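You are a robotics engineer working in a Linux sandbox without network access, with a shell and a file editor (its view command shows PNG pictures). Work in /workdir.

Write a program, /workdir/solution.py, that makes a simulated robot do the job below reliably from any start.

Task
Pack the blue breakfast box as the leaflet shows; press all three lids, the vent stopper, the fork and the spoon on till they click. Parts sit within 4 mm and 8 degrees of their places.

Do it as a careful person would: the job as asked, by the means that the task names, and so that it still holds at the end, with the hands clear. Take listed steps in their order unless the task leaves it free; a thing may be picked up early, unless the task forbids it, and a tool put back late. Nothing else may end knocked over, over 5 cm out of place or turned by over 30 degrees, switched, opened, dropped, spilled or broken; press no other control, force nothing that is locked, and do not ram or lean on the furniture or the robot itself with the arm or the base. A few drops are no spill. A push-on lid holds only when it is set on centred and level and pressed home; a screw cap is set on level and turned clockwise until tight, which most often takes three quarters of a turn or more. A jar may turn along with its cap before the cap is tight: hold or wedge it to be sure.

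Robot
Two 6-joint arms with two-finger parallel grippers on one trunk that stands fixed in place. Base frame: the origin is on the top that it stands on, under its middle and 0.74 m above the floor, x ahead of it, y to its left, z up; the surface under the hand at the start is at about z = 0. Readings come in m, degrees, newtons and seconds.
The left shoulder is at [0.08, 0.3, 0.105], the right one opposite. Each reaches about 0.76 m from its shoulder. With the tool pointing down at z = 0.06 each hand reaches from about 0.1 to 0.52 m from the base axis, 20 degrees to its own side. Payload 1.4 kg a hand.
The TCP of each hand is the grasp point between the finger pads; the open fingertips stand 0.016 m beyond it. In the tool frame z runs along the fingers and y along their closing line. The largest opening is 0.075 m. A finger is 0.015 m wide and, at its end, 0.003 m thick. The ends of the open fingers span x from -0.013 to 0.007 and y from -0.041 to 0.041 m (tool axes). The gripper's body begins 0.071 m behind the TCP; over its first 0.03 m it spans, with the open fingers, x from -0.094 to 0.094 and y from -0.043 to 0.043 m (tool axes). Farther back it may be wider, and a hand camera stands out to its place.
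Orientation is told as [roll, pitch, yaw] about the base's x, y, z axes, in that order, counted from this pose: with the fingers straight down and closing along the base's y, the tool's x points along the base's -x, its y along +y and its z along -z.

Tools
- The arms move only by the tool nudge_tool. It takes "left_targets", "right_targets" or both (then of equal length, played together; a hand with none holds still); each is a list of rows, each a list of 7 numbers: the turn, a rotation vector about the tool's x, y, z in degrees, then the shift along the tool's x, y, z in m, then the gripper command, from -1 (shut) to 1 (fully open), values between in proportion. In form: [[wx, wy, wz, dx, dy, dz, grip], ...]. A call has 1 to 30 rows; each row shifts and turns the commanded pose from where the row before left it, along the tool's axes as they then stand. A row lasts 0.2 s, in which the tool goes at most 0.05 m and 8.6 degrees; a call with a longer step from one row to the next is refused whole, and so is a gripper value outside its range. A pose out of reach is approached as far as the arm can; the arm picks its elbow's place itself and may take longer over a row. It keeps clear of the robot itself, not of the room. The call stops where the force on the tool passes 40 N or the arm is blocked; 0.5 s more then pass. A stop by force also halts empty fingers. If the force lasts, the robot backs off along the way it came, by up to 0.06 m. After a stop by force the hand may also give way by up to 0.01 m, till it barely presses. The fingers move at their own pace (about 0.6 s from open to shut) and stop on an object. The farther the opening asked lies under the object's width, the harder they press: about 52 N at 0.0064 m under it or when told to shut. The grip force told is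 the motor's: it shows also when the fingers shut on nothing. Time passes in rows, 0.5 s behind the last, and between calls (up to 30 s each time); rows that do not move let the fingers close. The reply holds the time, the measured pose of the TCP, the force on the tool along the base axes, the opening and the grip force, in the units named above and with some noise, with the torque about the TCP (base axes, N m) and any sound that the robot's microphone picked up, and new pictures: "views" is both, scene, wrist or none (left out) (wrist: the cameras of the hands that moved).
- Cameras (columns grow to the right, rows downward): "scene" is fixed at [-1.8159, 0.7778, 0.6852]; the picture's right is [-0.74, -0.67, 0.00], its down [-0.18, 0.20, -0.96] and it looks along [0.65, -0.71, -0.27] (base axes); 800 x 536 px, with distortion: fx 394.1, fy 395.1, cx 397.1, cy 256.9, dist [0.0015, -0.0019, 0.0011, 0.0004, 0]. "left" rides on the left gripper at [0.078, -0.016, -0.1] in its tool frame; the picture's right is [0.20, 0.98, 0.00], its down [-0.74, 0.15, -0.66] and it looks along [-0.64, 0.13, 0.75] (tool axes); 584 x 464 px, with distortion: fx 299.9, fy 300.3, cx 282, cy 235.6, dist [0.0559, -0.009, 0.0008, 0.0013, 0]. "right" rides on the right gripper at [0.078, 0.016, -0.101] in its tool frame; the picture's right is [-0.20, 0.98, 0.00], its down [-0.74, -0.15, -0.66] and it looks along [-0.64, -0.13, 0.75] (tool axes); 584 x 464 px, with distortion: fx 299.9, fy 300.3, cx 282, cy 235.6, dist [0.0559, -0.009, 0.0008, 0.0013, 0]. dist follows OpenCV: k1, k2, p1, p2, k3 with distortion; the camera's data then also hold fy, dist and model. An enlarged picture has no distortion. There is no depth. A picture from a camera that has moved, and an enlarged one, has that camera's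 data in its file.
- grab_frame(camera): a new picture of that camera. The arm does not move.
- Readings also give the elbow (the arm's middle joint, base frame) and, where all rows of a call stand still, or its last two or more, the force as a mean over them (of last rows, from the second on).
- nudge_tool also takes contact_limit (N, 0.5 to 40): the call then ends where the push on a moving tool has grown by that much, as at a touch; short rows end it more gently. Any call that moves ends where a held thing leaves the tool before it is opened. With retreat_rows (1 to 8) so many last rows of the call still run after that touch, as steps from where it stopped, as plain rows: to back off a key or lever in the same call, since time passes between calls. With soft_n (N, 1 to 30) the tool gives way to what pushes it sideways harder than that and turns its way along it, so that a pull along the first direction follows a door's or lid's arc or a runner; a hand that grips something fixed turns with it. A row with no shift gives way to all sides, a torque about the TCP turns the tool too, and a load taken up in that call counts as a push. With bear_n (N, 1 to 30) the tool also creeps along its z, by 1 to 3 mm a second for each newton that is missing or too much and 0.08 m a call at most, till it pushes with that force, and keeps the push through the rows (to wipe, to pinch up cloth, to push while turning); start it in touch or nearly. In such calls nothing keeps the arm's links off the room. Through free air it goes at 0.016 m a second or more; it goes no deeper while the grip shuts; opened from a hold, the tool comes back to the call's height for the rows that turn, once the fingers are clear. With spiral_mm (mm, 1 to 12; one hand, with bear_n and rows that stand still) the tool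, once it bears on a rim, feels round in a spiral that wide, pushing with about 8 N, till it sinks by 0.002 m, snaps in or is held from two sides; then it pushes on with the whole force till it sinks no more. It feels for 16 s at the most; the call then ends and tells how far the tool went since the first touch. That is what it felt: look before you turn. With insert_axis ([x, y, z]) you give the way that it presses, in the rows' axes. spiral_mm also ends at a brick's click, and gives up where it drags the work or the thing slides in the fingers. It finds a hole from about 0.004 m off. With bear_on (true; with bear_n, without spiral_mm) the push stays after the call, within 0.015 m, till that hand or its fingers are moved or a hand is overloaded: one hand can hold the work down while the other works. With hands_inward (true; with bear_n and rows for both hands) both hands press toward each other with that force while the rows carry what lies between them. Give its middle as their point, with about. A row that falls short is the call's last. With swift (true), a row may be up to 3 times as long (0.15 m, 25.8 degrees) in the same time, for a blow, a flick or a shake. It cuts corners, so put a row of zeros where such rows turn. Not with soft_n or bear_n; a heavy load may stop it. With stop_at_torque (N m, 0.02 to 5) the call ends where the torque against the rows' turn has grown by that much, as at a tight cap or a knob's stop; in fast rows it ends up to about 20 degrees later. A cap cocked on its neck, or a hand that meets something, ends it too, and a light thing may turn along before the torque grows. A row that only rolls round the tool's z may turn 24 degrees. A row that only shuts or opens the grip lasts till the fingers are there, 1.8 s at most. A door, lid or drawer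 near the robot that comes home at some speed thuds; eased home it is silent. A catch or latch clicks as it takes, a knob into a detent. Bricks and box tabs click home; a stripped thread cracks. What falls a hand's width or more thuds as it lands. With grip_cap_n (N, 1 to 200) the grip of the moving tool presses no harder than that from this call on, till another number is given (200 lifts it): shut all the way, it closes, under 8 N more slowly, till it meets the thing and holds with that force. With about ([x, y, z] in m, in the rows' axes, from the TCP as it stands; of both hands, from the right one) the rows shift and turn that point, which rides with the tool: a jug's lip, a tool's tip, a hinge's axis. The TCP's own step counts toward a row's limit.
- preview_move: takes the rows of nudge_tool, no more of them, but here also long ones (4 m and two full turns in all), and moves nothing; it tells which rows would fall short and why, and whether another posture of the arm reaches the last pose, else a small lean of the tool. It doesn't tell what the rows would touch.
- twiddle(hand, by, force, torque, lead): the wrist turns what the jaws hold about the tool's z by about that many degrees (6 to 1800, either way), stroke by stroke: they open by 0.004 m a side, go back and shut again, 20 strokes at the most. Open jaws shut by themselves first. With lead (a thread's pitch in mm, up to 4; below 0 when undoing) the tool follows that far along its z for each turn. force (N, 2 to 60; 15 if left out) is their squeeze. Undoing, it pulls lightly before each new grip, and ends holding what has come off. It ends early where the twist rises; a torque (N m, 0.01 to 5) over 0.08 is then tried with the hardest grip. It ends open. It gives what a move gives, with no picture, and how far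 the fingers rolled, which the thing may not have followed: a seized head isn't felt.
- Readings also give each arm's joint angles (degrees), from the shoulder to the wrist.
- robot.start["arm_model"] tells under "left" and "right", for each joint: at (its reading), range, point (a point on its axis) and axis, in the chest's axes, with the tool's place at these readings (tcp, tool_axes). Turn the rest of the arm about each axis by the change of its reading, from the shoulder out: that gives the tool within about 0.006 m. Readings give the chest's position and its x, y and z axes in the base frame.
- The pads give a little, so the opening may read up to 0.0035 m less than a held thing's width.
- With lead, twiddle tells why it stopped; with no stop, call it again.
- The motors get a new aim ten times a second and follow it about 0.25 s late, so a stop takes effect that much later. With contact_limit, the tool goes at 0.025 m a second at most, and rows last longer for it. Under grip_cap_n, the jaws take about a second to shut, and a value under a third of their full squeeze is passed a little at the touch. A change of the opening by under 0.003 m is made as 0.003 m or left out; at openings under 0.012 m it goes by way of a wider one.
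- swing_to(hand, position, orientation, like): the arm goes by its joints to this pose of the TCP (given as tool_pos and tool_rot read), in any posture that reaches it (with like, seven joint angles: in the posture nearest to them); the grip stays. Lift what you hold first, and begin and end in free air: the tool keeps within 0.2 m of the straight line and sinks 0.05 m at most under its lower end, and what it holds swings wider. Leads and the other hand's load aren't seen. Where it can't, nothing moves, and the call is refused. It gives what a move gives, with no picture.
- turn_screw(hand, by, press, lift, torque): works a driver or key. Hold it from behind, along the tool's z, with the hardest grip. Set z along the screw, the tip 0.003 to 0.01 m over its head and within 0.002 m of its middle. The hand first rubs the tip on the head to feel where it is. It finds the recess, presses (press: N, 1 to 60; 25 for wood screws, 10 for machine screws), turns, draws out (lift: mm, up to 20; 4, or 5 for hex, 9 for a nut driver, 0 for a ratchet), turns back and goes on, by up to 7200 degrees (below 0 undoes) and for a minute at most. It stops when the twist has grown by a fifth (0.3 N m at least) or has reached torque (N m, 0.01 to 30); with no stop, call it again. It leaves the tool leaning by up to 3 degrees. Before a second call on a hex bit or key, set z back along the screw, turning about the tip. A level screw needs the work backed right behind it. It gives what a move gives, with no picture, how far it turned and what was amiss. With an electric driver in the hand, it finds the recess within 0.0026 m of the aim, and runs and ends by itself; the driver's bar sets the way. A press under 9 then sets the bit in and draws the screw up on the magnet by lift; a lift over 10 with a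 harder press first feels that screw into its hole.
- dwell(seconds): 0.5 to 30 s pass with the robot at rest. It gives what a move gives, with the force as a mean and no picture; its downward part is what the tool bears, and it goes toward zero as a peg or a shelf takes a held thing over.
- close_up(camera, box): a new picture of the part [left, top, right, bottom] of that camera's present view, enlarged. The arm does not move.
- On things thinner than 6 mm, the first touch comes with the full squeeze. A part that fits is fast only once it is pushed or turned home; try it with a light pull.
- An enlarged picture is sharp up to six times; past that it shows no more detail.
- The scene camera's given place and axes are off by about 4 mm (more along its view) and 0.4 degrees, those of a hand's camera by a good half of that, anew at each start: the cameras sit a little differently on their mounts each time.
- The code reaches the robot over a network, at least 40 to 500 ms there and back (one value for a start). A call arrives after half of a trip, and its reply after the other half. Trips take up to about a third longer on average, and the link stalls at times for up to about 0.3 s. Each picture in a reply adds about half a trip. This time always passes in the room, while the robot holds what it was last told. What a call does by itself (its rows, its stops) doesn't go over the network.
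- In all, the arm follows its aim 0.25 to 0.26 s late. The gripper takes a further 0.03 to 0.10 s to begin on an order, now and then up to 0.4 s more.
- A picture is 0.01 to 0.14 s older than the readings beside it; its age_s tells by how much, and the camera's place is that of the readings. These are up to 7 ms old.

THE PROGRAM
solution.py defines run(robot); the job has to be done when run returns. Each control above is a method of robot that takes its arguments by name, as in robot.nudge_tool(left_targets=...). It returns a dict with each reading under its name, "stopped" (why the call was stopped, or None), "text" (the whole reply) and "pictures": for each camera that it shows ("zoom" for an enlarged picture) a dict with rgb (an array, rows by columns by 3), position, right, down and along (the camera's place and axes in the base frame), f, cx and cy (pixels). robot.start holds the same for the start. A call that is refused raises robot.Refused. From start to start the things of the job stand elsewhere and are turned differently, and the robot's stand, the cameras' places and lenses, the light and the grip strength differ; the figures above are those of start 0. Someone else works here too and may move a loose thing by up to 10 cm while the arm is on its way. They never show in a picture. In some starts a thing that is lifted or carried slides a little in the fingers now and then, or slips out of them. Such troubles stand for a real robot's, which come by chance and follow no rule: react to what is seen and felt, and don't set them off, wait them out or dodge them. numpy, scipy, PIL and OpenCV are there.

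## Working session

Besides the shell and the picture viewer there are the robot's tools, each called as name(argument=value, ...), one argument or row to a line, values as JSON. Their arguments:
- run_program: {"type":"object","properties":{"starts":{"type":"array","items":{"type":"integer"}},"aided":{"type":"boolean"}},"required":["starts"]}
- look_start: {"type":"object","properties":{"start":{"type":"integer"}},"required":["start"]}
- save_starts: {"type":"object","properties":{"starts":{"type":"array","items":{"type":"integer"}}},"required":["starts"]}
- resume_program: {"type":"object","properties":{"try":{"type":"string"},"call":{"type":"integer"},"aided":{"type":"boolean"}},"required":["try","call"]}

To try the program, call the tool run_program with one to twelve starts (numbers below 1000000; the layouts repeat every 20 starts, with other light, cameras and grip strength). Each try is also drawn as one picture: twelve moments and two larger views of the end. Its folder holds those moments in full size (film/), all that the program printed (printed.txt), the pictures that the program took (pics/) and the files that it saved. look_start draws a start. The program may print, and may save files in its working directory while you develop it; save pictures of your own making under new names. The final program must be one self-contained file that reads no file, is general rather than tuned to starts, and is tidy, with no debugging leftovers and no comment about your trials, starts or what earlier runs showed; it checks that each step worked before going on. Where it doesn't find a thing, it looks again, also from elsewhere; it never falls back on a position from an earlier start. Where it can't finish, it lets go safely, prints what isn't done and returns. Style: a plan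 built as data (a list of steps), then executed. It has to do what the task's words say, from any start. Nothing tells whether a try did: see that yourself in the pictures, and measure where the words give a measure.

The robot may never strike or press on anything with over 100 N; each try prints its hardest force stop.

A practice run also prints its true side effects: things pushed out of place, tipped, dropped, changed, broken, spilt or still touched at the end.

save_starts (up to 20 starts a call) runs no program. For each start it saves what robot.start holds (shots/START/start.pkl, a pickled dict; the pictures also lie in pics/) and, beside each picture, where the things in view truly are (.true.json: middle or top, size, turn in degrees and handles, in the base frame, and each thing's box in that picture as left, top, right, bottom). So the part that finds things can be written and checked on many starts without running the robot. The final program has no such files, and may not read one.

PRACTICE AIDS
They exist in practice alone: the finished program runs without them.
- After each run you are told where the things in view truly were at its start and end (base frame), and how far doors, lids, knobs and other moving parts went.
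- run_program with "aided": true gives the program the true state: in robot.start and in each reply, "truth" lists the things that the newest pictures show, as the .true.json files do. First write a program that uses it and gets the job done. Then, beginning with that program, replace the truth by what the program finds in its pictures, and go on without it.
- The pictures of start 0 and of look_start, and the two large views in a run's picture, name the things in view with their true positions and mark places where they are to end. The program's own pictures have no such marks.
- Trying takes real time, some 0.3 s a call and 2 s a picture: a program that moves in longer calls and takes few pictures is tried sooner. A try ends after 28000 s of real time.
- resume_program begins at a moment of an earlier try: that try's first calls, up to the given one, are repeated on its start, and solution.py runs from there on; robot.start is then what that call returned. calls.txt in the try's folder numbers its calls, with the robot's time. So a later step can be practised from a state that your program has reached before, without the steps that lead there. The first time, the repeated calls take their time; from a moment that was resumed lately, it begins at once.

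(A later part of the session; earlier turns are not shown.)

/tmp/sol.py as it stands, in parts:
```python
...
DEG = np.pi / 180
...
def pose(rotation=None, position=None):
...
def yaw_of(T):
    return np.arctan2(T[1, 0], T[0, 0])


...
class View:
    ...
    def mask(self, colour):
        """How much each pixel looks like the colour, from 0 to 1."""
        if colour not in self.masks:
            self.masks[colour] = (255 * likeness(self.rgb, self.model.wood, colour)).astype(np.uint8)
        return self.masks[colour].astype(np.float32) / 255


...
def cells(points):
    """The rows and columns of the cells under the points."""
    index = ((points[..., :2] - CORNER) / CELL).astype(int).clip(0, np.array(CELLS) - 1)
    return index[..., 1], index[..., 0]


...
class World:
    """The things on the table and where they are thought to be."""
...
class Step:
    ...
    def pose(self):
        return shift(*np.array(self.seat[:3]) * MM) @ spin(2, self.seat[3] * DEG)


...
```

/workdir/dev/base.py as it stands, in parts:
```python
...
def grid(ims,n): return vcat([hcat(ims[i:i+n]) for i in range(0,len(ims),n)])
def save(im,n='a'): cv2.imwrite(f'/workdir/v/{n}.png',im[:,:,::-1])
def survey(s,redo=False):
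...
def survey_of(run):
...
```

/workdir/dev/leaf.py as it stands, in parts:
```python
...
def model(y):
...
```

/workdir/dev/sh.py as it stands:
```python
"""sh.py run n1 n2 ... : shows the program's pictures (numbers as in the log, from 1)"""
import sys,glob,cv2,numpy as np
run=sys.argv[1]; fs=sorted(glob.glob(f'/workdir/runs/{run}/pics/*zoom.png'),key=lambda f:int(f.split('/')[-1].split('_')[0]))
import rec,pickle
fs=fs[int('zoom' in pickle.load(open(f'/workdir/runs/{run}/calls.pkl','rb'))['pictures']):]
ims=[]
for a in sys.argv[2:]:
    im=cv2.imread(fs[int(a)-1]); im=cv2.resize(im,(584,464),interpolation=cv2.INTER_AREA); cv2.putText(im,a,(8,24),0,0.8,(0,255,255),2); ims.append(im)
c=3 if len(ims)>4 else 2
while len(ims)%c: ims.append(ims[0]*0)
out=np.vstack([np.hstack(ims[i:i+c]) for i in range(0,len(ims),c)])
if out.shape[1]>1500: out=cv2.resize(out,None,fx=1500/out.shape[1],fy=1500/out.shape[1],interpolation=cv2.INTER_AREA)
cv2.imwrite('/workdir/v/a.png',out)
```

```bash
cd /workdir; ./py sh.py 132_start263 9 10 11 13 14 17; cp v/a.png v/b.png; ./lg 132_start261 0 35 200 | grep -v "^ \." | head -20;  ./lg 132_start261 485 530 200 | head -50
```

```text
#34/16 search leaflet [584.3 44.3 6.1] 1.11 m0.55 s3428
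#34/16 search box [317.5 17.2 -0.3] 0.826 m0.91 s2507
#34/16 search one board [336.1 333.6 -0.9] 0.353 m0.74 s4318
#34/16 search other board [333.2 -249.5 -0.5] 0.431 m0.75 s4317
#34/16 search box lid [393.6 -219.8 10 ] 0.00504 m0.99 s2170
#34/16 search fork [225.5 -183 24.4] 0.651 m0.30 s759
#34/16 search spoon [284.2 -203.1 22.7] 1.11 m0.55 s1056
#34/16 search long divider [395.3 228.8 10.2] 0.0106 m0.80 s592
#34/16 search short divider [251.9 228.8 12.1] 0.214 m0.74 s528
#34/16 search first sandwich [509.6 321.3 -0.1] 11.1 m0.93 s466
#34/16 search second sandwich [152.5 453.6 -0.3] 0.00407 m0.50 s735
#34/16 search green pot [238.4 144.5 1.3] 13.8 m0.45 s517
#34/16 search green pot lid [308 309 4.4] 5.31 m0.93 s723
#34/16 search stopper [197.7 -83.5 -0.1] 0.000544 m0.62 s500
#34/16 search red pot [226.7 393.5 8.2] 1.24 m0.99 s482
#34/16 search red pot lid [138 193 0.2] 0.00153 m0.89 s610
#34/16 STEP long divider
 .485 r n1 cont=15 [315.3 -41.9 93.5] F [2 4 2] w16.5 g56 
 .486 r n1 cont=15 [315.3 -41.4 92.5] F [1 1 1] w16.5 g56 
 .487 r n2 cont=15 [314.4 -40.6 84.3] F [3 3 8] w16.5 g56 
#488/147 sight box lid [0 0 0.3 -0.9 0.5 -0.5] m0.99 s503
#489/148 watcher box lid [-0.4 -0.2 -0.1 -2.8 10.4 -0.1] m0.94 s636
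#489/148 held stopper [0 0 0 0.1 0 0] m0.75 s55
#489/148 sight box lid [-0.1 0 0 0 -0.1 0.1] m0.92 s1145
#489/148 at est(74 -0.6 64.1 0)
#489/148 down 0.0144 1.09 1.09
 .490 r n2 [313.8 -40.7 83.4] F [2 2 13] w16.5 g56 
#490/148 press 10 [0.2 0.1 -0.2 0 0.7 0.8]
 .491 r n2 [314 -40.9 82.9] F [0 -0 12] w16.5 g56 
#491/148 press 15 [0.1 0.3 -0.2 0.3 0.6 1.3]
 .492 r n2 [314.1 -41.3 82.3] F [-1 -1 15] w16.5 g56 
#492/148 press 20 [0.1 0.5 -0.3 0.7 0.6 1.9]
 .493 r n2 [314.1 -41.3 81.8] F [-1 2 20] w16.5 g56 
#493/148 press 25 [0.2 0.5 -0.1 0.8 0.6 2.4]
 .494 r n2 [313.8 -40.7 80.6] F [1 1 21] w16.5 g56 {'heard': 'snap'}
#494/148 press 30 [0 0.5 -0.3 0.2 0.9 3.6]
 .495 r n2 [313.6 -40.1 83 ] F [2 2 8] w16.5 g56 
#495/148 pressed True [0.8 0.4 -0.5 -0.4 0.8 0.2]
 .496 r n1 [313.1 -40.1 81.4] F [-0 0 2] w24.6 g0 
 .497 r n3 [313.1 -41.1 113.5] F [-0 -0 -1] w24.6 g0 
 .498 l n15 [171.3 532.5 216.6] F [-2 -3 -2] w74.7 g0 
 .499 r n7 [266.3 -26 193.1] F [-0 -3 -3] w74.7 g0 
#500/149 sight box lid [0.2 0 0.1 1.1 0.9 1.1] m0.97 s762
#500/149 sight stopper [0 0 0 0.5 -0.3 0.1] m1.00 s90
#500/149 seated [0 0 0 -0.2 0.1 0.1] est(74.2 -0.6 63.2 0)
#500/149 STEP fork
 .501 r n11 [251.4 -229.2 140.5] F [2 0 1] w74.7 g0 
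 .503 r n22 [175.1 -164.6 160.8] F [1 0 0] w74.7 g0 
 .505 r n9 [247.5 -118.4 125.6] F [-2 -3 -2] w74.7 g0 
#506/152 orient fork 0.000884 m0.35 s760
#506/152 find fork
 .507 r n7 [220.8 -188.1 168.8] F [1 2 2] w74.7 g0 
 .509 r n7 [288 -145.6 166.8] F [-4 -3 -3] w74.7 g0 
#510/154 search fork [224.5 -182 18 ] 0.00107 m0.37 s532
#510/154 found [224.5 -182 18 ] 0.00107
#511/154 allows right [184.5 -196.9 144.3] None
 .512 r n7 [184 -197.5 144.1] F [-0 1 2] w74.7 g0 
#514/155 allows right [253.9 -226.9 126.3] None
 .515 r n24 [254.2 -227 126.5] F [-3 0 -2] w74.7 g0 
 .518 r n33 [247.5 -117.1 126.3] F [-2 -2 -0] w74.7 g0 
#519/157 orient fork 0.000776 m0.36 s741
 .520 r n22 [210.7 -163.6 180.2] F [1 2 2] w74.7 g0 
 .522 r n16 [396.1 -473.6 187.8] F [-6 -1 -3] w74.7 g0 
 .524 r n10 [193.6 -451.9 198.1] F [0 1 2] w74.7 g0 
 .526 r n8 [272.8 -331.4 166.8] F [-2 -2 -1] w74.7 g0 
 .528 r n11 [210 -178.3 224.2] F [-2 -0 2] w74.7 g0 
#530/162 allows right [150.3 -111.1 228.3] None
```

View /workdir/v/b.png

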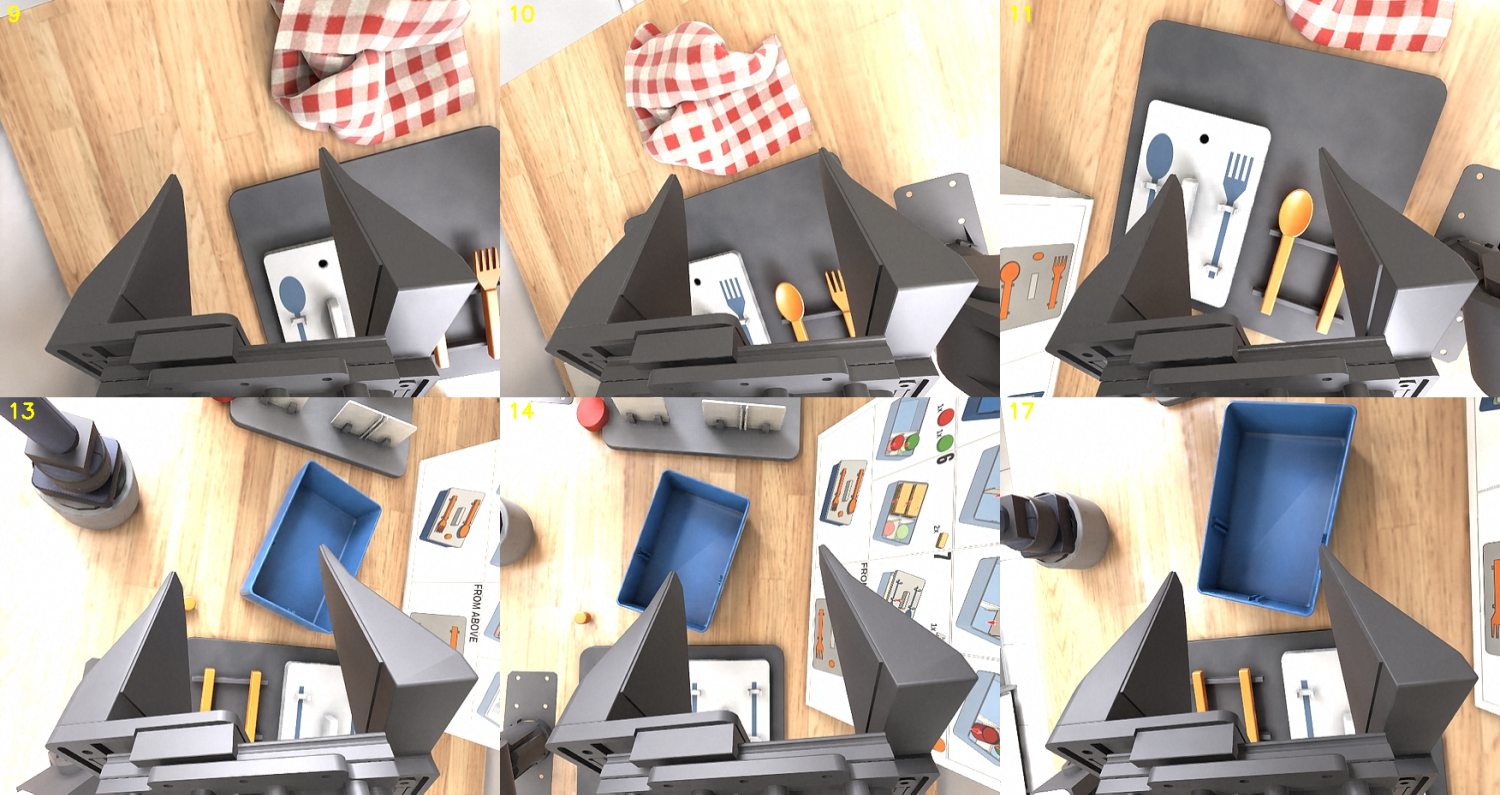

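```bash
cd /workdir; cat src/e_view.py; cat dev/base.py dev/sh.py; ./py sh.py 132_start261 11 150 151 152 153 154
```

```text
# ------------------------------------------------------------------ pictures

class View:
    """An undistorted picture from a hand camera."""

    def __init__(self, model, q, opening, picture):
        self.model, self.q, self.opening = model, q, opening
        self.rgb = cv2.GaussianBlur(picture['rgb'], (0, 0), 0.6)
        self.f, self.centre = picture['f'], np.array([picture['cx'], picture['cy']])
        self.size = np.array(self.rgb.shape[1::-1])
        self.masks, self.load, self.calibrated = {}, [], False
        self.place(model.tool(self.q) @ model.mount)

    def place(self, camera):
        self.camera, self.eye = camera, camera[:3, 3]
        self.tool = camera @ inverse(self.model.mount)

    def pixels(self, points):
        local = (points - self.eye) @ self.camera[:3, :3]
        return local[..., :2] / np.maximum(local[..., 2:], 1e-3) * self.f + self.centre

    def rays(self, pixels):
        """The ways to these pixels, in the camera's axes."""
        return np.c_[(pixels - self.centre) / self.f, np.ones(len(pixels))]

    def sample(self, image, points):
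        """An image's values at a table of points."""
        return cv2.remap(image, self.pixels(points).astype(np.float32), None, cv2.INTER_LINEAR,
                         borderMode=cv2.BORDER_REPLICATE)

    def shows(self, points, screens, margin=1.5 * MM):
        """Which points are in the picture and clear of the screens, given as (shape, pose)."""
        pixels = self.pixels(points)
        shown = ((pixels > 4) & (pixels < self.size - 5)).all(1)
        for shape, T in screens:
            shown[shown] = ~shape.hides_at(T, self.eye, points[shown], margin)
        return shown

    def hand(self):
        return hand_shapes(self.tool, self.opening) + self.load

    def mask(self, colour):
        """How much each pixel looks like the colour, from 0 to 1."""
        if colour not in self.masks:
            self.masks[colour] = (255 * likeness(self.rgb, self.model.wood, colour)).astype(np.uint8)
        return self.masks[colour].astype(np.float32) / 255


@dataclass
class Guess:
    """A shape's pose, with its doubt about and along the axes of a frame."""
    shape: Shape
    colour: str
    pose: np.ndarray
    doubt: np.ndarray
    frame: np.ndarray = None
    seen: float = 0.0
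    match: float = 0.0
    covariance: np.ndarray = None

    @property
    def middle(self):
        return apply(self.pose, self.shape.middle)[0]

    def covers(self, point):
        return self.shape.distance(apply(inverse(self.pose), point))[0] < 10 * MM


def doubt(lean, yaw, side, height):
    """A doubt from its values in degrees and mm."""
    return np.array([lean * DEG, lean * DEG, yaw * DEG, side * MM, side * MM, height * MM])


def trace(view, guess, screens, reach):
    """Looks for the guess's edges within reach.

    Gives the edge points on the shape, the planes through the eye on which they
    were found, the weight and precision of each, and whether its colour is right.
    """
    shape, T = guess.shape, guess.pose
    index, outward, outer = shape.edges(apply(inverse(T), view.eye)[0], 5 / view.f)
    coarse = reach > 3 * MM
    keep = view.shows(apply(T, shape.points[index]), screens) & (outer | (not coarse))
    if keep.sum() < 3:
        return None
    index, outward, outer = index[keep], outward[keep] @ T[:3, :3].T, outer[keep]
    points, along = apply(T, shape.points[index]), shape.tangents[index] @ T[:3, :3].T
    ray = points - view.eye
    pixel = norm(ray) / view.f
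    span = np.maximum(reach, 4.5 * pixel)
    steps = np.linspace(-1, 1, 29)
    lines = points[:, None] + (span[:, None] * steps)[..., None] * outward[:, None]
    colours = sum(view.sample(view.rgb, lines + side * along[:, None]).astype(np.float32)
                  for side in (-0.7 * MM, 0, 0.7 * MM)) / 3
    like = view.sample(view.mask(guess.colour), lines)
    change = gaussian_filter1d(colours, 1.4, axis=1, order=1) / (colours.mean((1, 2), keepdims=True) + 30)
    if guess.colour not in GREYS:
        change[outer] -= 0.8 * change[outer].mean(2, keepdims=True)
    edge = norm(change)
    drop = np.maximum(-gaussian_filter1d(like, 2.0, axis=1, order=1) * 5, 0)
    signal = drop if coarse else edge
    score = signal if coarse else signal * np.where(outer[:, None], 20 + 40 * drop, 20 - 15 * drop)
    peak = (signal >= np.roll(signal, 1, 1)) & (signal > np.roll(signal, -1, 1)) & (np.abs(steps) < 0.9)
    best = (peak * score * np.exp(-1.5 * steps ** 2)).argmax(1).clip(1, len(steps) - 2)
    before, top, after = (signal[np.arange(len(best)), best + i] for i in (-1, 0, 1))
    offset = steps[best] + (after - before) / np.maximum(2 * top - before - after, 1e-6) / 28
    planes = unit(outward - (offset.clip(-1, 1) * span / (ray * ray).sum(1))[:, None] * ray)
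    lengths = shape.lengths[index] * norm(np.cross(along, unit(ray)))
    found = ramp(score[np.arange(len(best)), best], 0.1, 0.5) * peak.any(1)
    precision = np.hypot(0.3 * reach, 0.6 * pixel)
    right = np.where(outer, like[:, 6:12].max(1), np.nan)
    return shape.points[index], planes @ view.camera[:3, :3], lengths, found, precision, right


def fit(views, guesses, screens=(), reach=10 * MM, loose=(), hand=True):
    """Moves the guesses, and the loose views, until the edges lie on those seen.

    Each has seven unknowns: its turn, its shift and how much larger its outline looks than it is.
    """
    frames = [shift(*g.middle) if g.frame is None else g.frame for g in guesses]
    frames += [frames[0]] * len(loose)
    doubts = np.c_[[g.doubt for g in guesses] + [doubt(0.6, 0.6, 6, 4)] * len(loose), [0.25 * MM] * len(frames)].ravel()
    homes = [g.pose for g in guesses] + [v.camera for v in loose]
    errors = np.zeros((len(frames), 7))
    reaches = [r for r in reach * 0.6 ** np.arange(9) if r > 1.2 * MM] + [1.2 * MM, 1 * MM]
    for reach in reaches:
        traces = []
        for view, (i, guess) in product(views, enumerate(guesses)):
            others = [(g.shape, g.pose) for g in guesses if g is not guess] + (view.hand() if hand else [])
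            traces.append((view, i, trace(view, guess, others + list(screens), reach)))
        for _ in range(3):
            normal, pull = np.diag(doubts ** -2), -errors.ravel() / doubts ** 2
            tally = np.zeros((len(guesses), 4))
            for view, i, (local, planes, lengths, found, precision, right) in (t for t in traces if t[2]):
                points, planes = apply(guesses[i].pose, local), planes @ view.camera[:3, :3].T
                outer = np.isfinite(right)
                miss = (planes * (points - view.eye)).sum(1) + outer * errors[i, 6]
                slope = np.zeros((len(points), len(frames), 7))
                slope[:, i, 6] = outer
                for k, sign in [(i, 1)] + [(len(guesses) + n, -1) for n, v in enumerate(loose) if v is view]:
                    axes, origin = frames[k][:3, :3], frames[k][:3, 3] + frames[k][:3, :3] @ errors[k, 3:6]
                    slope[:, k, :6] = sign * np.c_[np.cross(points - origin, planes) @ axes, planes @ axes]
                slope = slope.reshape(len(points), -1)
                weight = found * lengths / (8 * MM) / (precision ** 2 + miss ** 2)
                normal += slope.T @ (weight[:, None] * slope)
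                pull -= slope.T @ (weight * miss)
                close = np.abs(miss) < 2 * precision
                tally[i] += [lengths.sum(), lengths @ (found * close), lengths @ outer, np.nansum(lengths * right)]
            for k, step in enumerate(np.linalg.solve(normal, pull).reshape(-1, 7)):
                errors[k] = np.r_[rotvec(turn(step[:3]) @ turn(errors[k, :3])), errors[k, 3:] + step[3:]]
                moved = frames[k] @ untwist(errors[k, :6]) @ inverse(frames[k]) @ homes[k]
                if k < len(guesses):
                    guesses[k].pose = moved
                else:
                    loose[k - len(guesses)].place(moved)
    for i, (guess, (seen, found, outer, right)) in enumerate(zip(guesses, tally)):
        guess.seen, guess.match = seen, found / (seen + 1e-9) * (right + 1e-9) / (outer + 1e-9)
        guess.covariance = np.linalg.inv(normal)[7 * i:7 * i + 6, 7 * i:7 * i + 6]
import os; os.environ['OMP_NUM_THREADS']=os.environ['OPENBLAS_NUM_THREADS']='1'
import sys,pickle,time,glob,json
import numpy as np,cv2
cv2.setNumThreads(1)
import build,rec; S=build.load()
from sol import *
np.set_printoptions(precision=2,suppress=True,linewidth=200)
SURV=(0,1,2,3,4,5,6,8,9,10,13,15); HANDS=('left','right'); U6=np.r_[[DEG]*3,[MM]*3]
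def hcat(ims):
    H=max(i.shape[0] for i in ims); return np.hstack([np.pad(i,((0,H-i.shape[0]),(0,4),(0,0))) for i in ims])
def vcat(ims):
    W=max(i.shape[1] for i in ims); return np.vstack([np.pad(i,((0,4),(0,W-i.shape[1]),(0,0))) for i in ims])
def grid(ims,n): return vcat([hcat(ims[i:i+n]) for i in range(0,len(ims),n)])
def save(im,n='a'): cv2.imwrite(f'/workdir/v/{n}.png',im[:,:,::-1])
def survey(s,redo=False):
    run=f'/workdir/runs/008_start{s}'; st,calls=rec.load(run); M={h:Model(st,h) for h in HANDS}
    V=[View(M[k['camera']],M[k['camera']].chain.solve(read_pose(p[2],k['camera'])),0.075,rec.withrgb(r)['pictures']['zoom']) for p,(n,k,r) in zip(calls,calls[1:]) if n=='close_up']
    if redo or not os.path.exists(run+'/cal.pkl'):
        t=time.time(); cnt=calibrate([V[:8],V[8:]]); print(s,cnt,'%.1fs'%(time.time()-t))
        pickle.dump(([(m.errors,m.wood) for m in M.values()],[v.camera for v in V]),open(run+'/cal.pkl','wb'))
    E,C=pickle.load(open(run+'/cal.pkl','rb'))
    for m,(e,w) in zip(M.values(),E): m.set(e); m.wood=w
    for v,c in zip(V,C): v.place(c)
    return M,V
def truth(s):
    out={}
    for f in glob.glob(f'/workdir/shots/{s}/pics/*.true.json'):
        for t in json.load(open(f))['things']: out[(t['name'],tuple(t['centre']))]=t
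    return list(out.values())
def draw(view,items,k=1,crop=None,screens=()):
    im=view.rgb; x0=y0=0
    if crop is not None:
        p=view.pixels(crop); x0,y0=np.clip(p.min(0)-8,0,view.size-10).astype(int); x1,y1=np.clip(p.max(0)+8,10,view.size).astype(int); im=im[y0:max(y1,y0+9),x0:max(x1,x0+9)]
        if k>20: k=k/max(im.shape[:2])
    im=cv2.resize(im,None,fx=k,fy=k,interpolation=cv2.INTER_CUBIC)
    for sh,T in items:
        i,o,outer=sh.edges(apply(inverse(T),view.eye)[0]); P=apply(T,sh.points[i]); ok=view.shows(P,list(screens))
        for p,u in zip((view.pixels(P[ok])-[x0,y0]+0.5)*k-0.5,outer[ok]): cv2.circle(im,(int(p[0]*8),int(p[1]*8)),7,(0,255,255) if u else (255,0,255),-1,cv2.LINE_AA,3)
    return im
def survey_of(run):
    run='/workdir/runs/'+run; st,calls=rec.load(run); M={h:Model(st,h) for h in HANDS}; calls=calls[:34]
    V=[View(M[k['camera']],M[k['camera']].chain.solve(read_pose(p[2],k['camera'])),0.075,rec.withrgb(r)['pictures']['zoom']) for p,(n,k,r) in zip(calls,calls[1:]) if n=='close_up'][:16]
    if not os.path.exists(run+'/cal.pkl'):
        calibrate([V[:8],V[8:]]); pickle.dump(([(m.errors,m.wood) for m in M.values()],[v.camera for v in V]),open(run+'/cal.pkl','wb'))
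    E,C=pickle.load(open(run+'/cal.pkl','rb'))
    for m,(e,w) in zip(M.values(),E): m.set(e); m.wood=w
    for v,c in zip(V,C): v.place(c); v.calibrated=True
    W=World(THINGS); W.fixtures=[(POLE,M['left'].foot)]+[(FOOT,m.foot@shift(*m.chain.base[:2])) for m in M.values()]
    return W,V
"""sh.py run n1 n2 ... : shows the program's pictures (numbers as in the log, from 1)"""
import sys,glob,cv2,numpy as np
run=sys.argv[1]; fs=sorted(glob.glob(f'/workdir/runs/{run}/pics/*zoom.png'),key=lambda f:int(f.split('/')[-1].split('_')[0]))
import rec,pickle
fs=fs[int('zoom' in pickle.load(open(f'/workdir/runs/{run}/calls.pkl','rb'))['pictures']):]
ims=[]
for a in sys.argv[2:]:
    im=cv2.imread(fs[int(a)-1]); im=cv2.resize(im,(584,464),interpolation=cv2.INTER_AREA); cv2.putText(im,a,(8,24),0,0.8,(0,255,255),2); ims.append(im)
c=3 if len(ims)>4 else 2
while len(ims)%c: ims.append(ims[0]*0)
out=np.vstack([np.hstack(ims[i:i+c]) for i in range(0,len(ims),c)])
if out.shape[1]>1500: out=cv2.resize(out,None,fx=1500/out.shape[1],fy=1500/out.shape[1],interpolation=cv2.INTER_AREA)
cv2.imwrite('/workdir/v/a.png',out)
```

View /workdir/v/a.png

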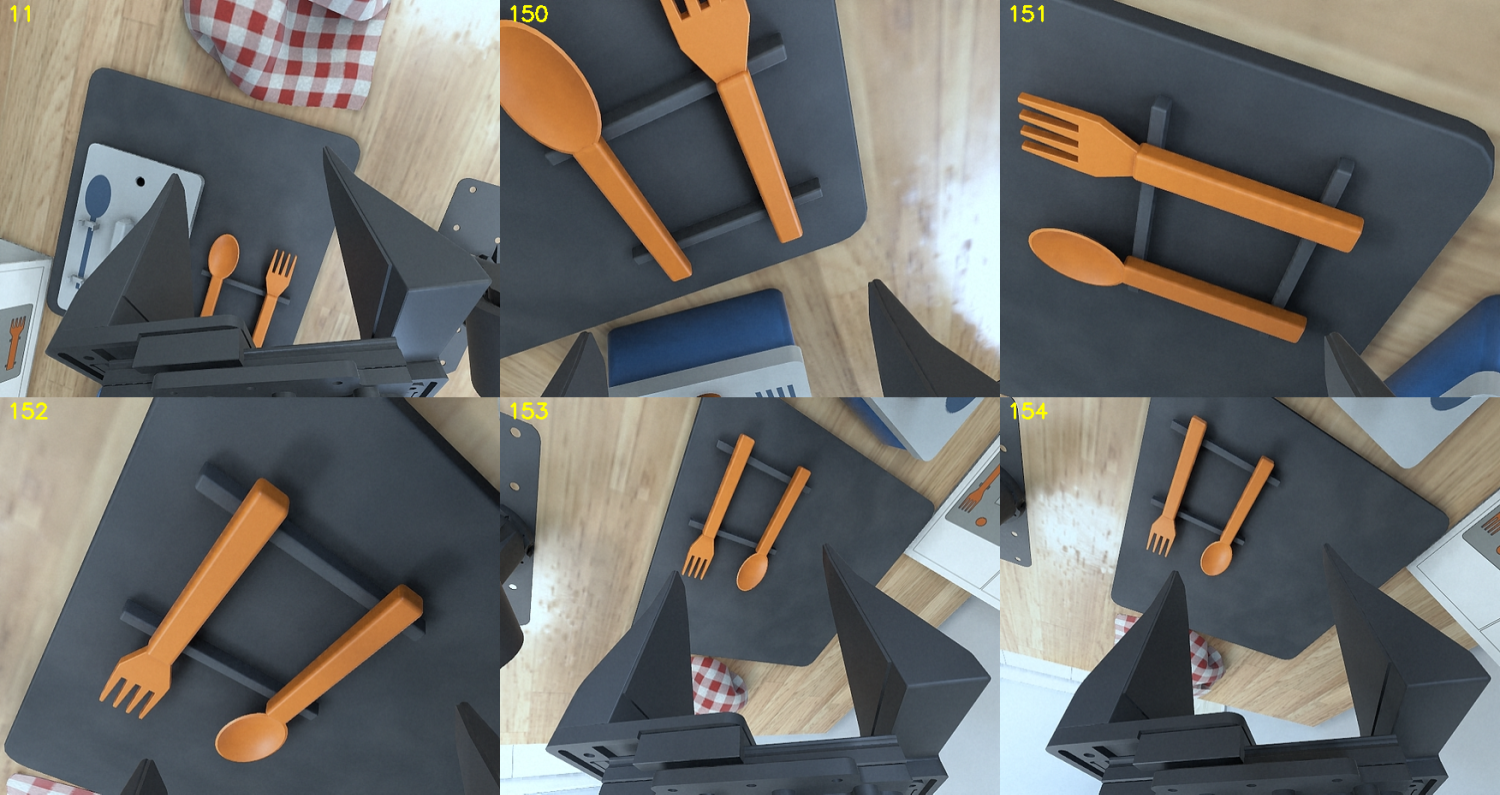

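```bash
cd /workdir; cat src/f_calib.py | sed -n 1,84p | grep -n -i "wood" ; ./py - <<'EOF'
from base import *
ims=[]
for run in ('132_start263','132_start261'):
    W,V=survey_of(run)
    print(run,V[0].model.wood,V[8].model.wood)
    for i in (9,10,12):
        v=V[i]; m=(v.mask('orange')*255).astype(np.uint8)
        ims+= [cv2.resize(v.rgb,(365,290)),cv2.resize(np.dstack([m]*3),(365,290))]
save(grid(ims,4))
EOF
```

```text
6:    """Features of the wood: their places on the table, their rays and their descriptors."""
11:    wood = cv2.erode(is_wood(cv2.GaussianBlur(view.rgb, (0, 0), 2)).astype(np.float32), np.ones((5, 5)))
12:    grey, wood = (cv2.warpPerspective(image, to_pixels, (size, size), flags=cv2.INTER_CUBIC | cv2.WARP_INVERSE_MAP)
13:                  for image in (np.log(view.rgb.sum(2, dtype=np.float32) + 10), wood))
15:    wood = ((wood > 0.9) & (to_rays[2, 0] * columns + to_rays[2, 1] * rows + to_rays[2, 2] > 0.05)).astype(np.float32)
16:    grey -= cv2.GaussianBlur(grey * wood, (0, 0), 8) / (cv2.GaussianBlur(wood, (0, 0), 8) + 1e-4)
18:        np.clip(128 + 700 * grey * wood, 0, 255).astype(np.uint8), cv2.erode(wood, np.ones((7, 7))).astype(np.uint8))
58:        model.wood = np.median(colours[is_wood(colours)], axis=0)
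132_start263 [152. 125.  96.] [226. 181. 140.]
132_start261 [169. 144. 116.] [159. 142. 116.]
```

View /workdir/v/a.png

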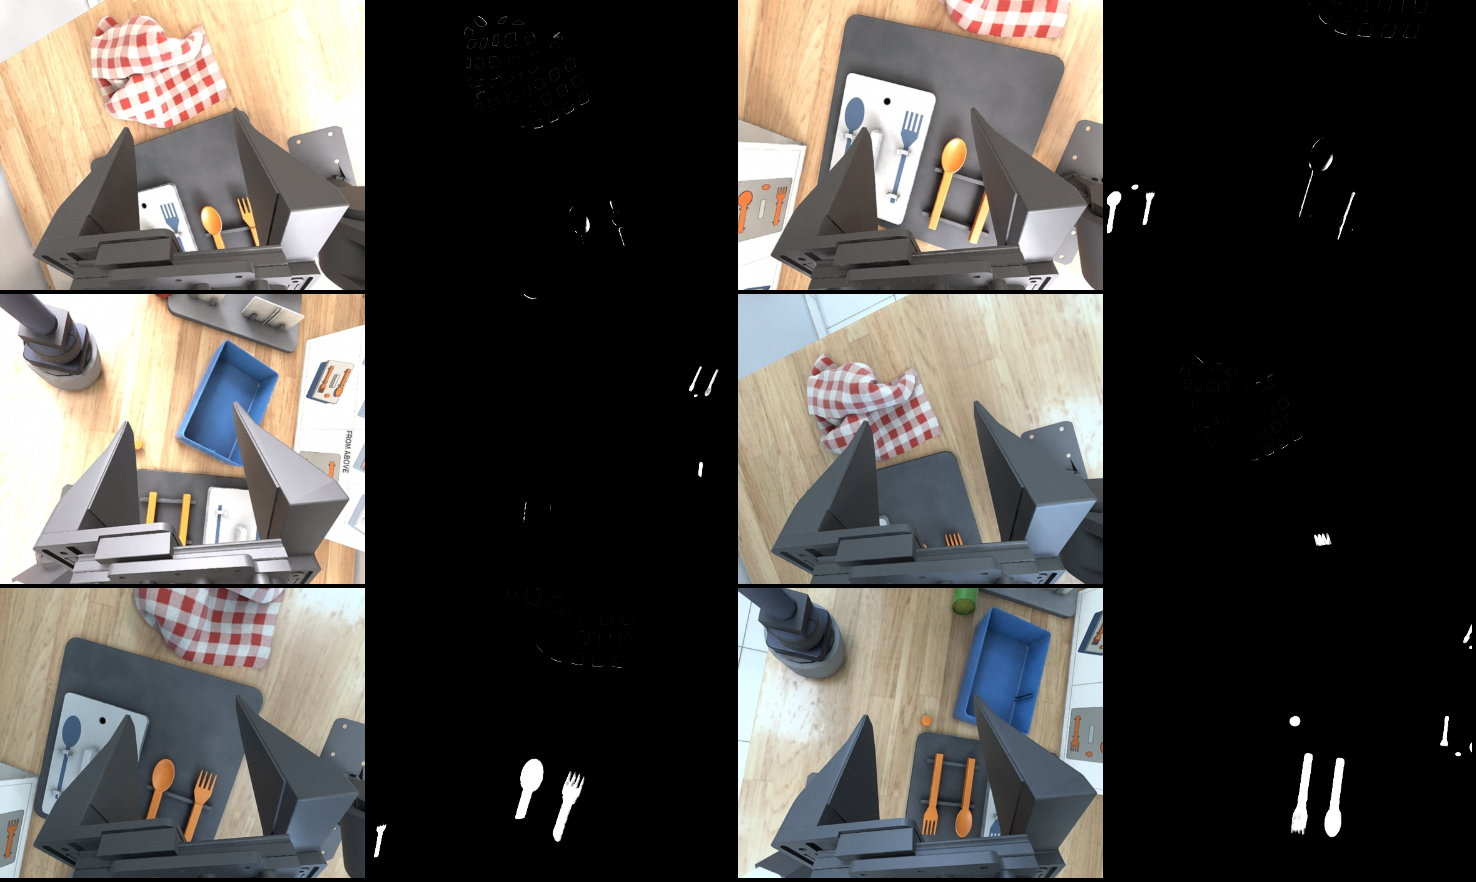

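```bash
cd /workdir; cat src/f_calib.py; ./py - <<'EOF'
from base import *
W,V=survey_of('132_start261')
oc=World.candidates
def cand(self,thing,views,lost):
    if thing.name in('fork','spoon'):
        os_=S.seeds
        def sd(votes,shape,period,count):
            r=os_(votes,shape,period,count)
            for T in r: print('seed',thing.name,T[:3,3]*1000,round(yaw_of(T)/DEG))
            a,b=cells(np.array([0.15,-0.32])),cells(np.array([0.36,-0.05]))
            save(cv2.resize(np.dstack([(votes[a[0]:b[0],a[1]:b[1]]*255).astype(np.uint8)]*3),None,fx=6,fy=6,interpolation=0),'b')
            return r
        S.seeds=sd
        r=oc(self,thing,views,lost); S.seeds=os_
        for g in r: print('  fit',g.pose[:3,3]*1000,round(yaw_of(g.pose)/DEG),'%.2f %.2f'%(g.match,g.seen))
        return r
    return oc(self,thing,views,lost)
World.candidates=cand
W.survey(V)
EOF
```

```text
# --------------------------------------------------------------- calibration

def grain(view):
    """Features of the wood: their places on the table, their rays and their descriptors."""
    size, step = 720, 1 * MM
    corner = view.eye[:2] + 0.12 * view.camera[:2, 2] - size * step / 2
    to_rays = inverse(view.camera)[:3] @ [[step, 0, corner[0]], [0, step, corner[1]], [0, 0, 0], [0, 0, 1]]
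    to_pixels = np.array([[view.f, 0, view.centre[0]], [0, view.f, view.centre[1]], [0, 0, 1]]) @ to_rays
    wood = cv2.erode(is_wood(cv2.GaussianBlur(view.rgb, (0, 0), 2)).astype(np.float32), np.ones((5, 5)))
    grey, wood = (cv2.warpPerspective(image, to_pixels, (size, size), flags=cv2.INTER_CUBIC | cv2.WARP_INVERSE_MAP)
                  for image in (np.log(view.rgb.sum(2, dtype=np.float32) + 10), wood))
    rows, columns = np.ogrid[:size, :size]
    wood = ((wood > 0.9) & (to_rays[2, 0] * columns + to_rays[2, 1] * rows + to_rays[2, 2] > 0.05)).astype(np.float32)
    grey -= cv2.GaussianBlur(grey * wood, (0, 0), 8) / (cv2.GaussianBlur(wood, (0, 0), 8) + 1e-4)
    keys, descriptors = cv2.SIFT_create(1200, contrastThreshold=0.01, edgeThreshold=14).detectAndCompute(
        np.clip(128 + 700 * grey * wood, 0, 255).astype(np.uint8), cv2.erode(wood, np.ones((7, 7))).astype(np.uint8))
    spots = np.array([k.pt for k in keys]).reshape(-1, 2)
    rays = np.c_[spots, np.ones(len(spots))] @ to_rays.T
    return spots * step + corner, rays / rays[:, 2:], descriptors


def common_grain(views):
    """Spots of the table seen twice: the numbers of the two views and the two rays."""
    features, matcher, pairs = [grain(view) for view in views], cv2.BFMatcher(), []
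    for (i, first), (j, second) in combinations(enumerate(features), 2):
        near = cdist(first[0], second[0]) < 0.08
        if near.sum() < 100:
            continue
        best = matcher.knnMatch(first[2], second[2], k=2, mask=near.astype(np.uint8))
        both = np.array([(m[0].queryIdx, m[0].trainIdx) for m in best
                         if len(m) == 2 and m[0].distance < 0.8 * m[1].distance])
        if len(both) >= 16:
            agree = cv2.findHomography(first[0][both[:, 0]], second[0][both[:, 1]], cv2.RANSAC, 1.2 * MM)[1]
            both = both[agree.ravel() > 0]
        if len(both) >= 16:
            pairs += [(i, j, first[1][a], second[1][b]) for a, b in both[::1 + len(both) // 40]]
    return [np.array(column) for column in zip(*pairs)]


def mount_by_fingers(views):
    """The mount's error as the open fingertips show it, and the root of its weight."""
    view = copy(views[0])
    view.rgb, view.masks = np.mean([v.rgb for v in views], axis=0).astype(np.uint8), {}
    tips = Guess(FINGERTIPS, 'dark', view.tool, Model.DOUBT[12:18], view.camera)
    fit([view], [tips], reach=7 * MM, hand=False)
    mount = inverse(tips.pose) @ view.camera
    weight = np.linalg.inv(tips.covariance) - np.diag(tips.doubt ** -2 * 0.999)
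    return twist(inverse(view.model.told_mount) @ mount), np.linalg.cholesky(weight).T * (tips.match > 0.3)


def calibrate(sets):
    """Fits each arm's model to its set of views, so that all agree on the table's grain."""
    views, models = sum(sets, []), [own[0].model for own in sets]
    for model, own in zip(models, sets):
        colours = np.vstack([v.rgb[::4, ::4].reshape(-1, 3) for v in own])
        model.wood = np.median(colours[is_wood(colours)], axis=0)
    fingers = [mount_by_fingers(own) for own in sets]
    first, second, first_rays, second_rays = common_grain(views) or [np.zeros(0, int)] * 2 + [np.zeros((0, 3))] * 2
    count = len(models) * len(Model.USUAL)

    def cameras(x):
        for model, errors in zip(models, x[:count].reshape(len(models), -1)):
            model.set(Model.USUAL + Model.DOUBT * errors)
        T = np.concatenate([m.tool(np.array([v.q for v in own])) @ m.mount for m, own in zip(models, sets)])
        own = x[count:].reshape(-1, 6) * doubt(0.08, 0.1, 0.4, 0.4)
        T[:, :3, :3] = Rotation.from_rotvec(own[:, :3]).as_matrix() @ T[:, :3, :3]
        T[:, :3, 3] += own[:, 3:]
        return T

    def misses(x):
        T = cameras(x)
        ways = np.einsum('nij,nj->ni', T[first, :3, :3], first_rays)
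        spots = T[first, :3, 3] - ways * T[first, 2, 3:] / ways[:, 2:]
        seen = np.einsum('nji,nj->ni', T[second, :3, :3], spots - T[second, :3, 3])
        miss = (seen / seen[:, 2:] - second_rays)[:, :2].ravel() / 0.0015
        mounts = [root @ (m.errors[12:18] - mount) for m, (mount, root) in zip(models, fingers)]
        return np.concatenate([miss / (1 + miss ** 2 / 4) ** 0.33, x, *mounts])

    x = least_squares(misses, np.zeros(count + 6 * len(views)), max_nfev=30, ftol=1e-4).x
    for view, camera in zip(views, cameras(x)):
        view.place(camera)
        view.calibrated = True
seed fork [ 285. -198.    0.] -88
seed fork [ 282. -243.    0.] 88
seed fork [ 285. -150.    0.] -88
seed fork [ 228. -195.    0.] 95
seed fork [ 225. -150.    0.] -88
seed fork [ 276. -288.    0.] 82
  fit [ 284.38 -198.04   22.96] -91 0.49 1.01
  fit [ 283.05 -234.53   19.07] 87 0.09 0.68
  fit [ 285.19 -153.32   23.24] -95 0.14 1.17
  fit [ 225.54 -185.2    24.18] 90 0.30 0.74
  fit [ 225.77 -158.95   22.51] -94 0.11 0.91
  fit [ 280.48 -288.11   17.7 ] 88 0.06 0.54
seed spoon [ 285. -198.    0.] -90
seed spoon [ 282. -279.    0.] 90
seed spoon [ 228. -195.    0.] 96
seed spoon [ 285. -150.    0.] -90
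seed spoon [ 225. -150.    0.] -84
seed spoon [ 240. -258.    0.] 19
  fit [ 284.18 -203.2    22.68] -91 0.54 1.06
  fit [ 279.93 -284.77   10.15] 85 0.14 0.62
  fit [ 225.68 -195.89   24.16] 90 0.23 0.77
  fit [ 285.28 -150.27   23.23] -92 0.09 1.24
  fit [ 224.95 -150.81   18.92] -79 0.08 1.02
  fit [ 233.4  -256.55   16.  ] 15 0.04 0.74
```

save_starts(
  starts=[300,301,302,303,304,305,306,307,308,309,310,311,312,313,314,315,316,317,318,319],
)

```text
shots/300: start.pkl, pics/000_scene.true.json, pics/000_right.true.json, pics/000_left.true.json
shots/301: start.pkl, pics/000_scene.true.json, pics/000_right.true.json, pics/000_left.true.json
shots/302: start.pkl, pics/000_scene.true.json, pics/000_right.true.json, pics/000_left.true.json
shots/303: start.pkl, pics/000_scene.true.json, pics/000_right.true.json, pics/000_left.true.json
shots/304: start.pkl, pics/000_scene.true.json, pics/000_right.true.json, pics/000_left.true.json
shots/305: start.pkl, pics/000_scene.true.json, pics/000_right.true.json, pics/000_left.true.json
shots/306: start.pkl, pics/000_scene.true.json, pics/000_right.true.json, pics/000_left.true.json
shots/307: start.pkl, pics/000_scene.true.json, pics/000_right.true.json, pics/000_left.true.json
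shots/308: start.pkl, pics/000_scene.true.json, pics/000_right.true.json, pics/000_left.true.json
shots/309: start.pkl, pics/000_scene.true.json, pics/000_right.true.json, pics/000_left.true.json
shots/310: start.pkl, pics/000_scene.true.json, pics/000_right.true.json, pics/000_left.true.json
shots/311: start.pkl, pics/000_scene.true.json, pics/000_right.true.json, pics/000_left.true.json
shots/312: start.pkl, pics/000_scene.true.json, pics/000_right.true.json, pics/000_left.true.json
shots/313: start.pkl, pics/000_scene.true.json, pics/000_right.true.json, pics/000_left.true.json
shots/314: start.pkl, pics/000_scene.true.json, pics/000_right.true.json, pics/000_left.true.json
shots/315: start.pkl, pics/000_scene.true.json, pics/000_right.true.json, pics/000_left.true.json
shots/316: start.pkl, pics/000_scene.true.json, pics/000_right.true.json, pics/000_left.true.json
shots/317: start.pkl, pics/000_scene.true.json, pics/000_right.true.json, pics/000_left.true.json
shots/318: start.pkl, pics/000_scene.true.json, pics/000_right.true.json, pics/000_left.true.json
shots/319: start.pkl, pics/000_scene.true.json, pics/000_right.true.json, pics/000_left.true.json
```

```bash
cd /workdir; ls shots | tr '\n' ' '; ls shots/300 shots/300/pics; for r in runs/*/calls.pkl; do d=$(dirname $r); n=$(ls $d/pics 2>/dev/null | grep -c png); [ $n -ge 16 ] && echo ${d#*start}; done | sort -n | uniq | tr '\n' ' '
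```

```text
0 1 10 11 12 13 14 15 16 17 18 19 2 3 300 301 302 303 304 305 306 307 308 309 310 311 312 313 314 315 316 317 318 319 4 5 6 7 8 9 shots/300:
pics
start.pkl

shots/300/pics:
000_left.json
000_left.png
000_left.true.json
000_right.json
000_right.png
000_right.true.json
000_scene.json
000_scene.png
000_scene.true.json
0 1 2 3 4 5 6 7 8 9 10 11 12 13 14 15 16 17 18 19 21 26 34 35 36 38 41 43 46 54 55 58 60 62 64 65 67 68 69 70 71 72 73 77 80 81 82 83 85 86 87 106 112 113 114 115 116 117 118 119 124 126 127 129 132 134 135 138 141 143 144 146 147 154 164 200 201 202 203 204 205 206 207 209 210 211 212 213 214 215 216 217 218 219 220 221 222 223 224 225 226 227 228 229 235 249 250 252 253 254 255 256 257 258 259 260 261 262 263 
```

save_starts(
  starts=[320,321,322,323,324,325,326,327,328,329,330,331,332,333,334,335,336,337,338,339],
)

```text
shots/320: start.pkl, pics/000_scene.true.json, pics/000_right.true.json, pics/000_left.true.json
shots/321: start.pkl, pics/000_scene.true.json, pics/000_right.true.json, pics/000_left.true.json
shots/322: start.pkl, pics/000_scene.true.json, pics/000_right.true.json, pics/000_left.true.json
shots/323: start.pkl, pics/000_scene.true.json, pics/000_right.true.json, pics/000_left.true.json
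shots/324: start.pkl, pics/000_scene.true.json, pics/000_right.true.json, pics/000_left.true.json
shots/325: start.pkl, pics/000_scene.true.json, pics/000_right.true.json, pics/000_left.true.json
shots/326: start.pkl, pics/000_scene.true.json, pics/000_right.true.json, pics/000_left.true.json
shots/327: start.pkl, pics/000_scene.true.json, pics/000_right.true.json, pics/000_left.true.json
shots/328: start.pkl, pics/000_scene.true.json, pics/000_right.true.json, pics/000_left.true.json
shots/329: start.pkl, pics/000_scene.true.json, pics/000_right.true.json, pics/000_left.true.json
shots/330: start.pkl, pics/000_scene.true.json, pics/000_right.true.json, pics/000_left.true.json
shots/331: start.pkl, pics/000_scene.true.json, pics/000_right.true.json, pics/000_left.true.json
shots/332: start.pkl, pics/000_scene.true.json, pics/000_right.true.json, pics/000_left.true.json
shots/333: start.pkl, pics/000_scene.true.json, pics/000_right.true.json, pics/000_left.true.json
shots/334: start.pkl, pics/000_scene.true.json, pics/000_right.true.json, pics/000_left.true.json
shots/335: start.pkl, pics/000_scene.true.json, pics/000_right.true.json, pics/000_left.true.json
shots/336: start.pkl, pics/000_scene.true.json, pics/000_right.true.json, pics/000_left.true.json
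shots/337: start.pkl, pics/000_scene.true.json, pics/000_right.true.json, pics/000_left.true.json
shots/338: start.pkl, pics/000_scene.true.json, pics/000_right.true.json, pics/000_left.true.json
shots/339: start.pkl, pics/000_scene.true.json, pics/000_right.true.json, pics/000_left.true.json
```

save_starts(
  starts=[340,341,342,343,344,345,346,347,348,349,350,351,352,353,354,355,356,357,358,359],
)

```text
shots/340: start.pkl, pics/000_scene.true.json, pics/000_right.true.json, pics/000_left.true.json
shots/341: start.pkl, pics/000_scene.true.json, pics/000_right.true.json, pics/000_left.true.json
shots/342: start.pkl, pics/000_scene.true.json, pics/000_right.true.json, pics/000_left.true.json
shots/343: start.pkl, pics/000_scene.true.json, pics/000_right.true.json, pics/000_left.true.json
shots/344: start.pkl, pics/000_scene.true.json, pics/000_right.true.json, pics/000_left.true.json
shots/345: start.pkl, pics/000_scene.true.json, pics/000_right.true.json, pics/000_left.true.json
shots/346: start.pkl, pics/000_scene.true.json, pics/000_right.true.json, pics/000_left.true.json
shots/347: start.pkl, pics/000_scene.true.json, pics/000_right.true.json, pics/000_left.true.json
shots/348: start.pkl, pics/000_scene.true.json, pics/000_right.true.json, pics/000_left.true.json
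shots/349: start.pkl, pics/000_scene.true.json, pics/000_right.true.json, pics/000_left.true.json
shots/350: start.pkl, pics/000_scene.true.json, pics/000_right.true.json, pics/000_left.true.json
shots/351: start.pkl, pics/000_scene.true.json, pics/000_right.true.json, pics/000_left.true.json
shots/352: start.pkl, pics/000_scene.true.json, pics/000_right.true.json, pics/000_left.true.json
shots/353: start.pkl, pics/000_scene.true.json, pics/000_right.true.json, pics/000_left.true.json
shots/354: start.pkl, pics/000_scene.true.json, pics/000_right.true.json, pics/000_left.true.json
shots/355: start.pkl, pics/000_scene.true.json, pics/000_right.true.json, pics/000_left.true.json
shots/356: start.pkl, pics/000_scene.true.json, pics/000_right.true.json, pics/000_left.true.json
shots/357: start.pkl, pics/000_scene.true.json, pics/000_right.true.json, pics/000_left.true.json
shots/358: start.pkl, pics/000_scene.true.json, pics/000_right.true.json, pics/000_left.true.json
shots/359: start.pkl, pics/000_scene.true.json, pics/000_right.true.json, pics/000_left.true.json
```

save_starts(
  starts=[360,361,362,363,364,365,366,367,368,369,370,371,372,373,374,375,376,377,378,379],
)

```text
shots/360: start.pkl, pics/000_scene.true.json, pics/000_right.true.json, pics/000_left.true.json
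shots/361: start.pkl, pics/000_scene.true.json, pics/000_right.true.json, pics/000_left.true.json
shots/362: start.pkl, pics/000_scene.true.json, pics/000_right.true.json, pics/000_left.true.json
shots/363: start.pkl, pics/000_scene.true.json, pics/000_right.true.json, pics/000_left.true.json
shots/364: start.pkl, pics/000_scene.true.json, pics/000_right.true.json, pics/000_left.true.json
shots/365: start.pkl, pics/000_scene.true.json, pics/000_right.true.json, pics/000_left.true.json
shots/366: start.pkl, pics/000_scene.true.json, pics/000_right.true.json, pics/000_left.true.json
shots/367: start.pkl, pics/000_scene.true.json, pics/000_right.true.json, pics/000_left.true.json
shots/368: start.pkl, pics/000_scene.true.json, pics/000_right.true.json, pics/000_left.true.json
shots/369: start.pkl, pics/000_scene.true.json, pics/000_right.true.json, pics/000_left.true.json
shots/370: start.pkl, pics/000_scene.true.json, pics/000_right.true.json, pics/000_left.true.json
shots/371: start.pkl, pics/000_scene.true.json, pics/000_right.true.json, pics/000_left.true.json
shots/372: start.pkl, pics/000_scene.true.json, pics/000_right.true.json, pics/000_left.true.json
shots/373: start.pkl, pics/000_scene.true.json, pics/000_right.true.json, pics/000_left.true.json
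shots/374: start.pkl, pics/000_scene.true.json, pics/000_right.true.json, pics/000_left.true.json
shots/375: start.pkl, pics/000_scene.true.json, pics/000_right.true.json, pics/000_left.true.json
shots/376: start.pkl, pics/000_scene.true.json, pics/000_right.true.json, pics/000_left.true.json
shots/377: start.pkl, pics/000_scene.true.json, pics/000_right.true.json, pics/000_left.true.json
shots/378: start.pkl, pics/000_scene.true.json, pics/000_right.true.json, pics/000_left.true.json
shots/379: start.pkl, pics/000_scene.true.json, pics/000_right.true.json, pics/000_left.true.json
```

save_starts(
  starts=[380,381,382,383,384,385,386,387,388,389,390,391,392,393,394,395,396,397,398,399],
)

```text
shots/380: start.pkl, pics/000_scene.true.json, pics/000_right.true.json, pics/000_left.true.json
shots/381: start.pkl, pics/000_scene.true.json, pics/000_right.true.json, pics/000_left.true.json
shots/382: start.pkl, pics/000_scene.true.json, pics/000_right.true.json, pics/000_left.true.json
shots/383: start.pkl, pics/000_scene.true.json, pics/000_right.true.json, pics/000_left.true.json
shots/384: start.pkl, pics/000_scene.true.json, pics/000_right.true.json, pics/000_left.true.json
shots/385: start.pkl, pics/000_scene.true.json, pics/000_right.true.json, pics/000_left.true.json
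shots/386: start.pkl, pics/000_scene.true.json, pics/000_right.true.json, pics/000_left.true.json
shots/387: start.pkl, pics/000_scene.true.json, pics/000_right.true.json, pics/000_left.true.json
shots/388: start.pkl, pics/000_scene.true.json, pics/000_right.true.json, pics/000_left.true.json
shots/389: start.pkl, pics/000_scene.true.json, pics/000_right.true.json, pics/000_left.true.json
shots/390: start.pkl, pics/000_scene.true.json, pics/000_right.true.json, pics/000_left.true.json
shots/391: start.pkl, pics/000_scene.true.json, pics/000_right.true.json, pics/000_left.true.json
shots/392: start.pkl, pics/000_scene.true.json, pics/000_right.true.json, pics/000_left.true.json
shots/393: start.pkl, pics/000_scene.true.json, pics/000_right.true.json, pics/000_left.true.json
shots/394: start.pkl, pics/000_scene.true.json, pics/000_right.true.json, pics/000_left.true.json
shots/395: start.pkl, pics/000_scene.true.json, pics/000_right.true.json, pics/000_left.true.json
shots/396: start.pkl, pics/000_scene.true.json, pics/000_right.true.json, pics/000_left.true.json
shots/397: start.pkl, pics/000_scene.true.json, pics/000_right.true.json, pics/000_left.true.json
shots/398: start.pkl, pics/000_scene.true.json, pics/000_right.true.json, pics/000_left.true.json
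shots/399: start.pkl, pics/000_scene.true.json, pics/000_right.true.json, pics/000_left.true.json
```

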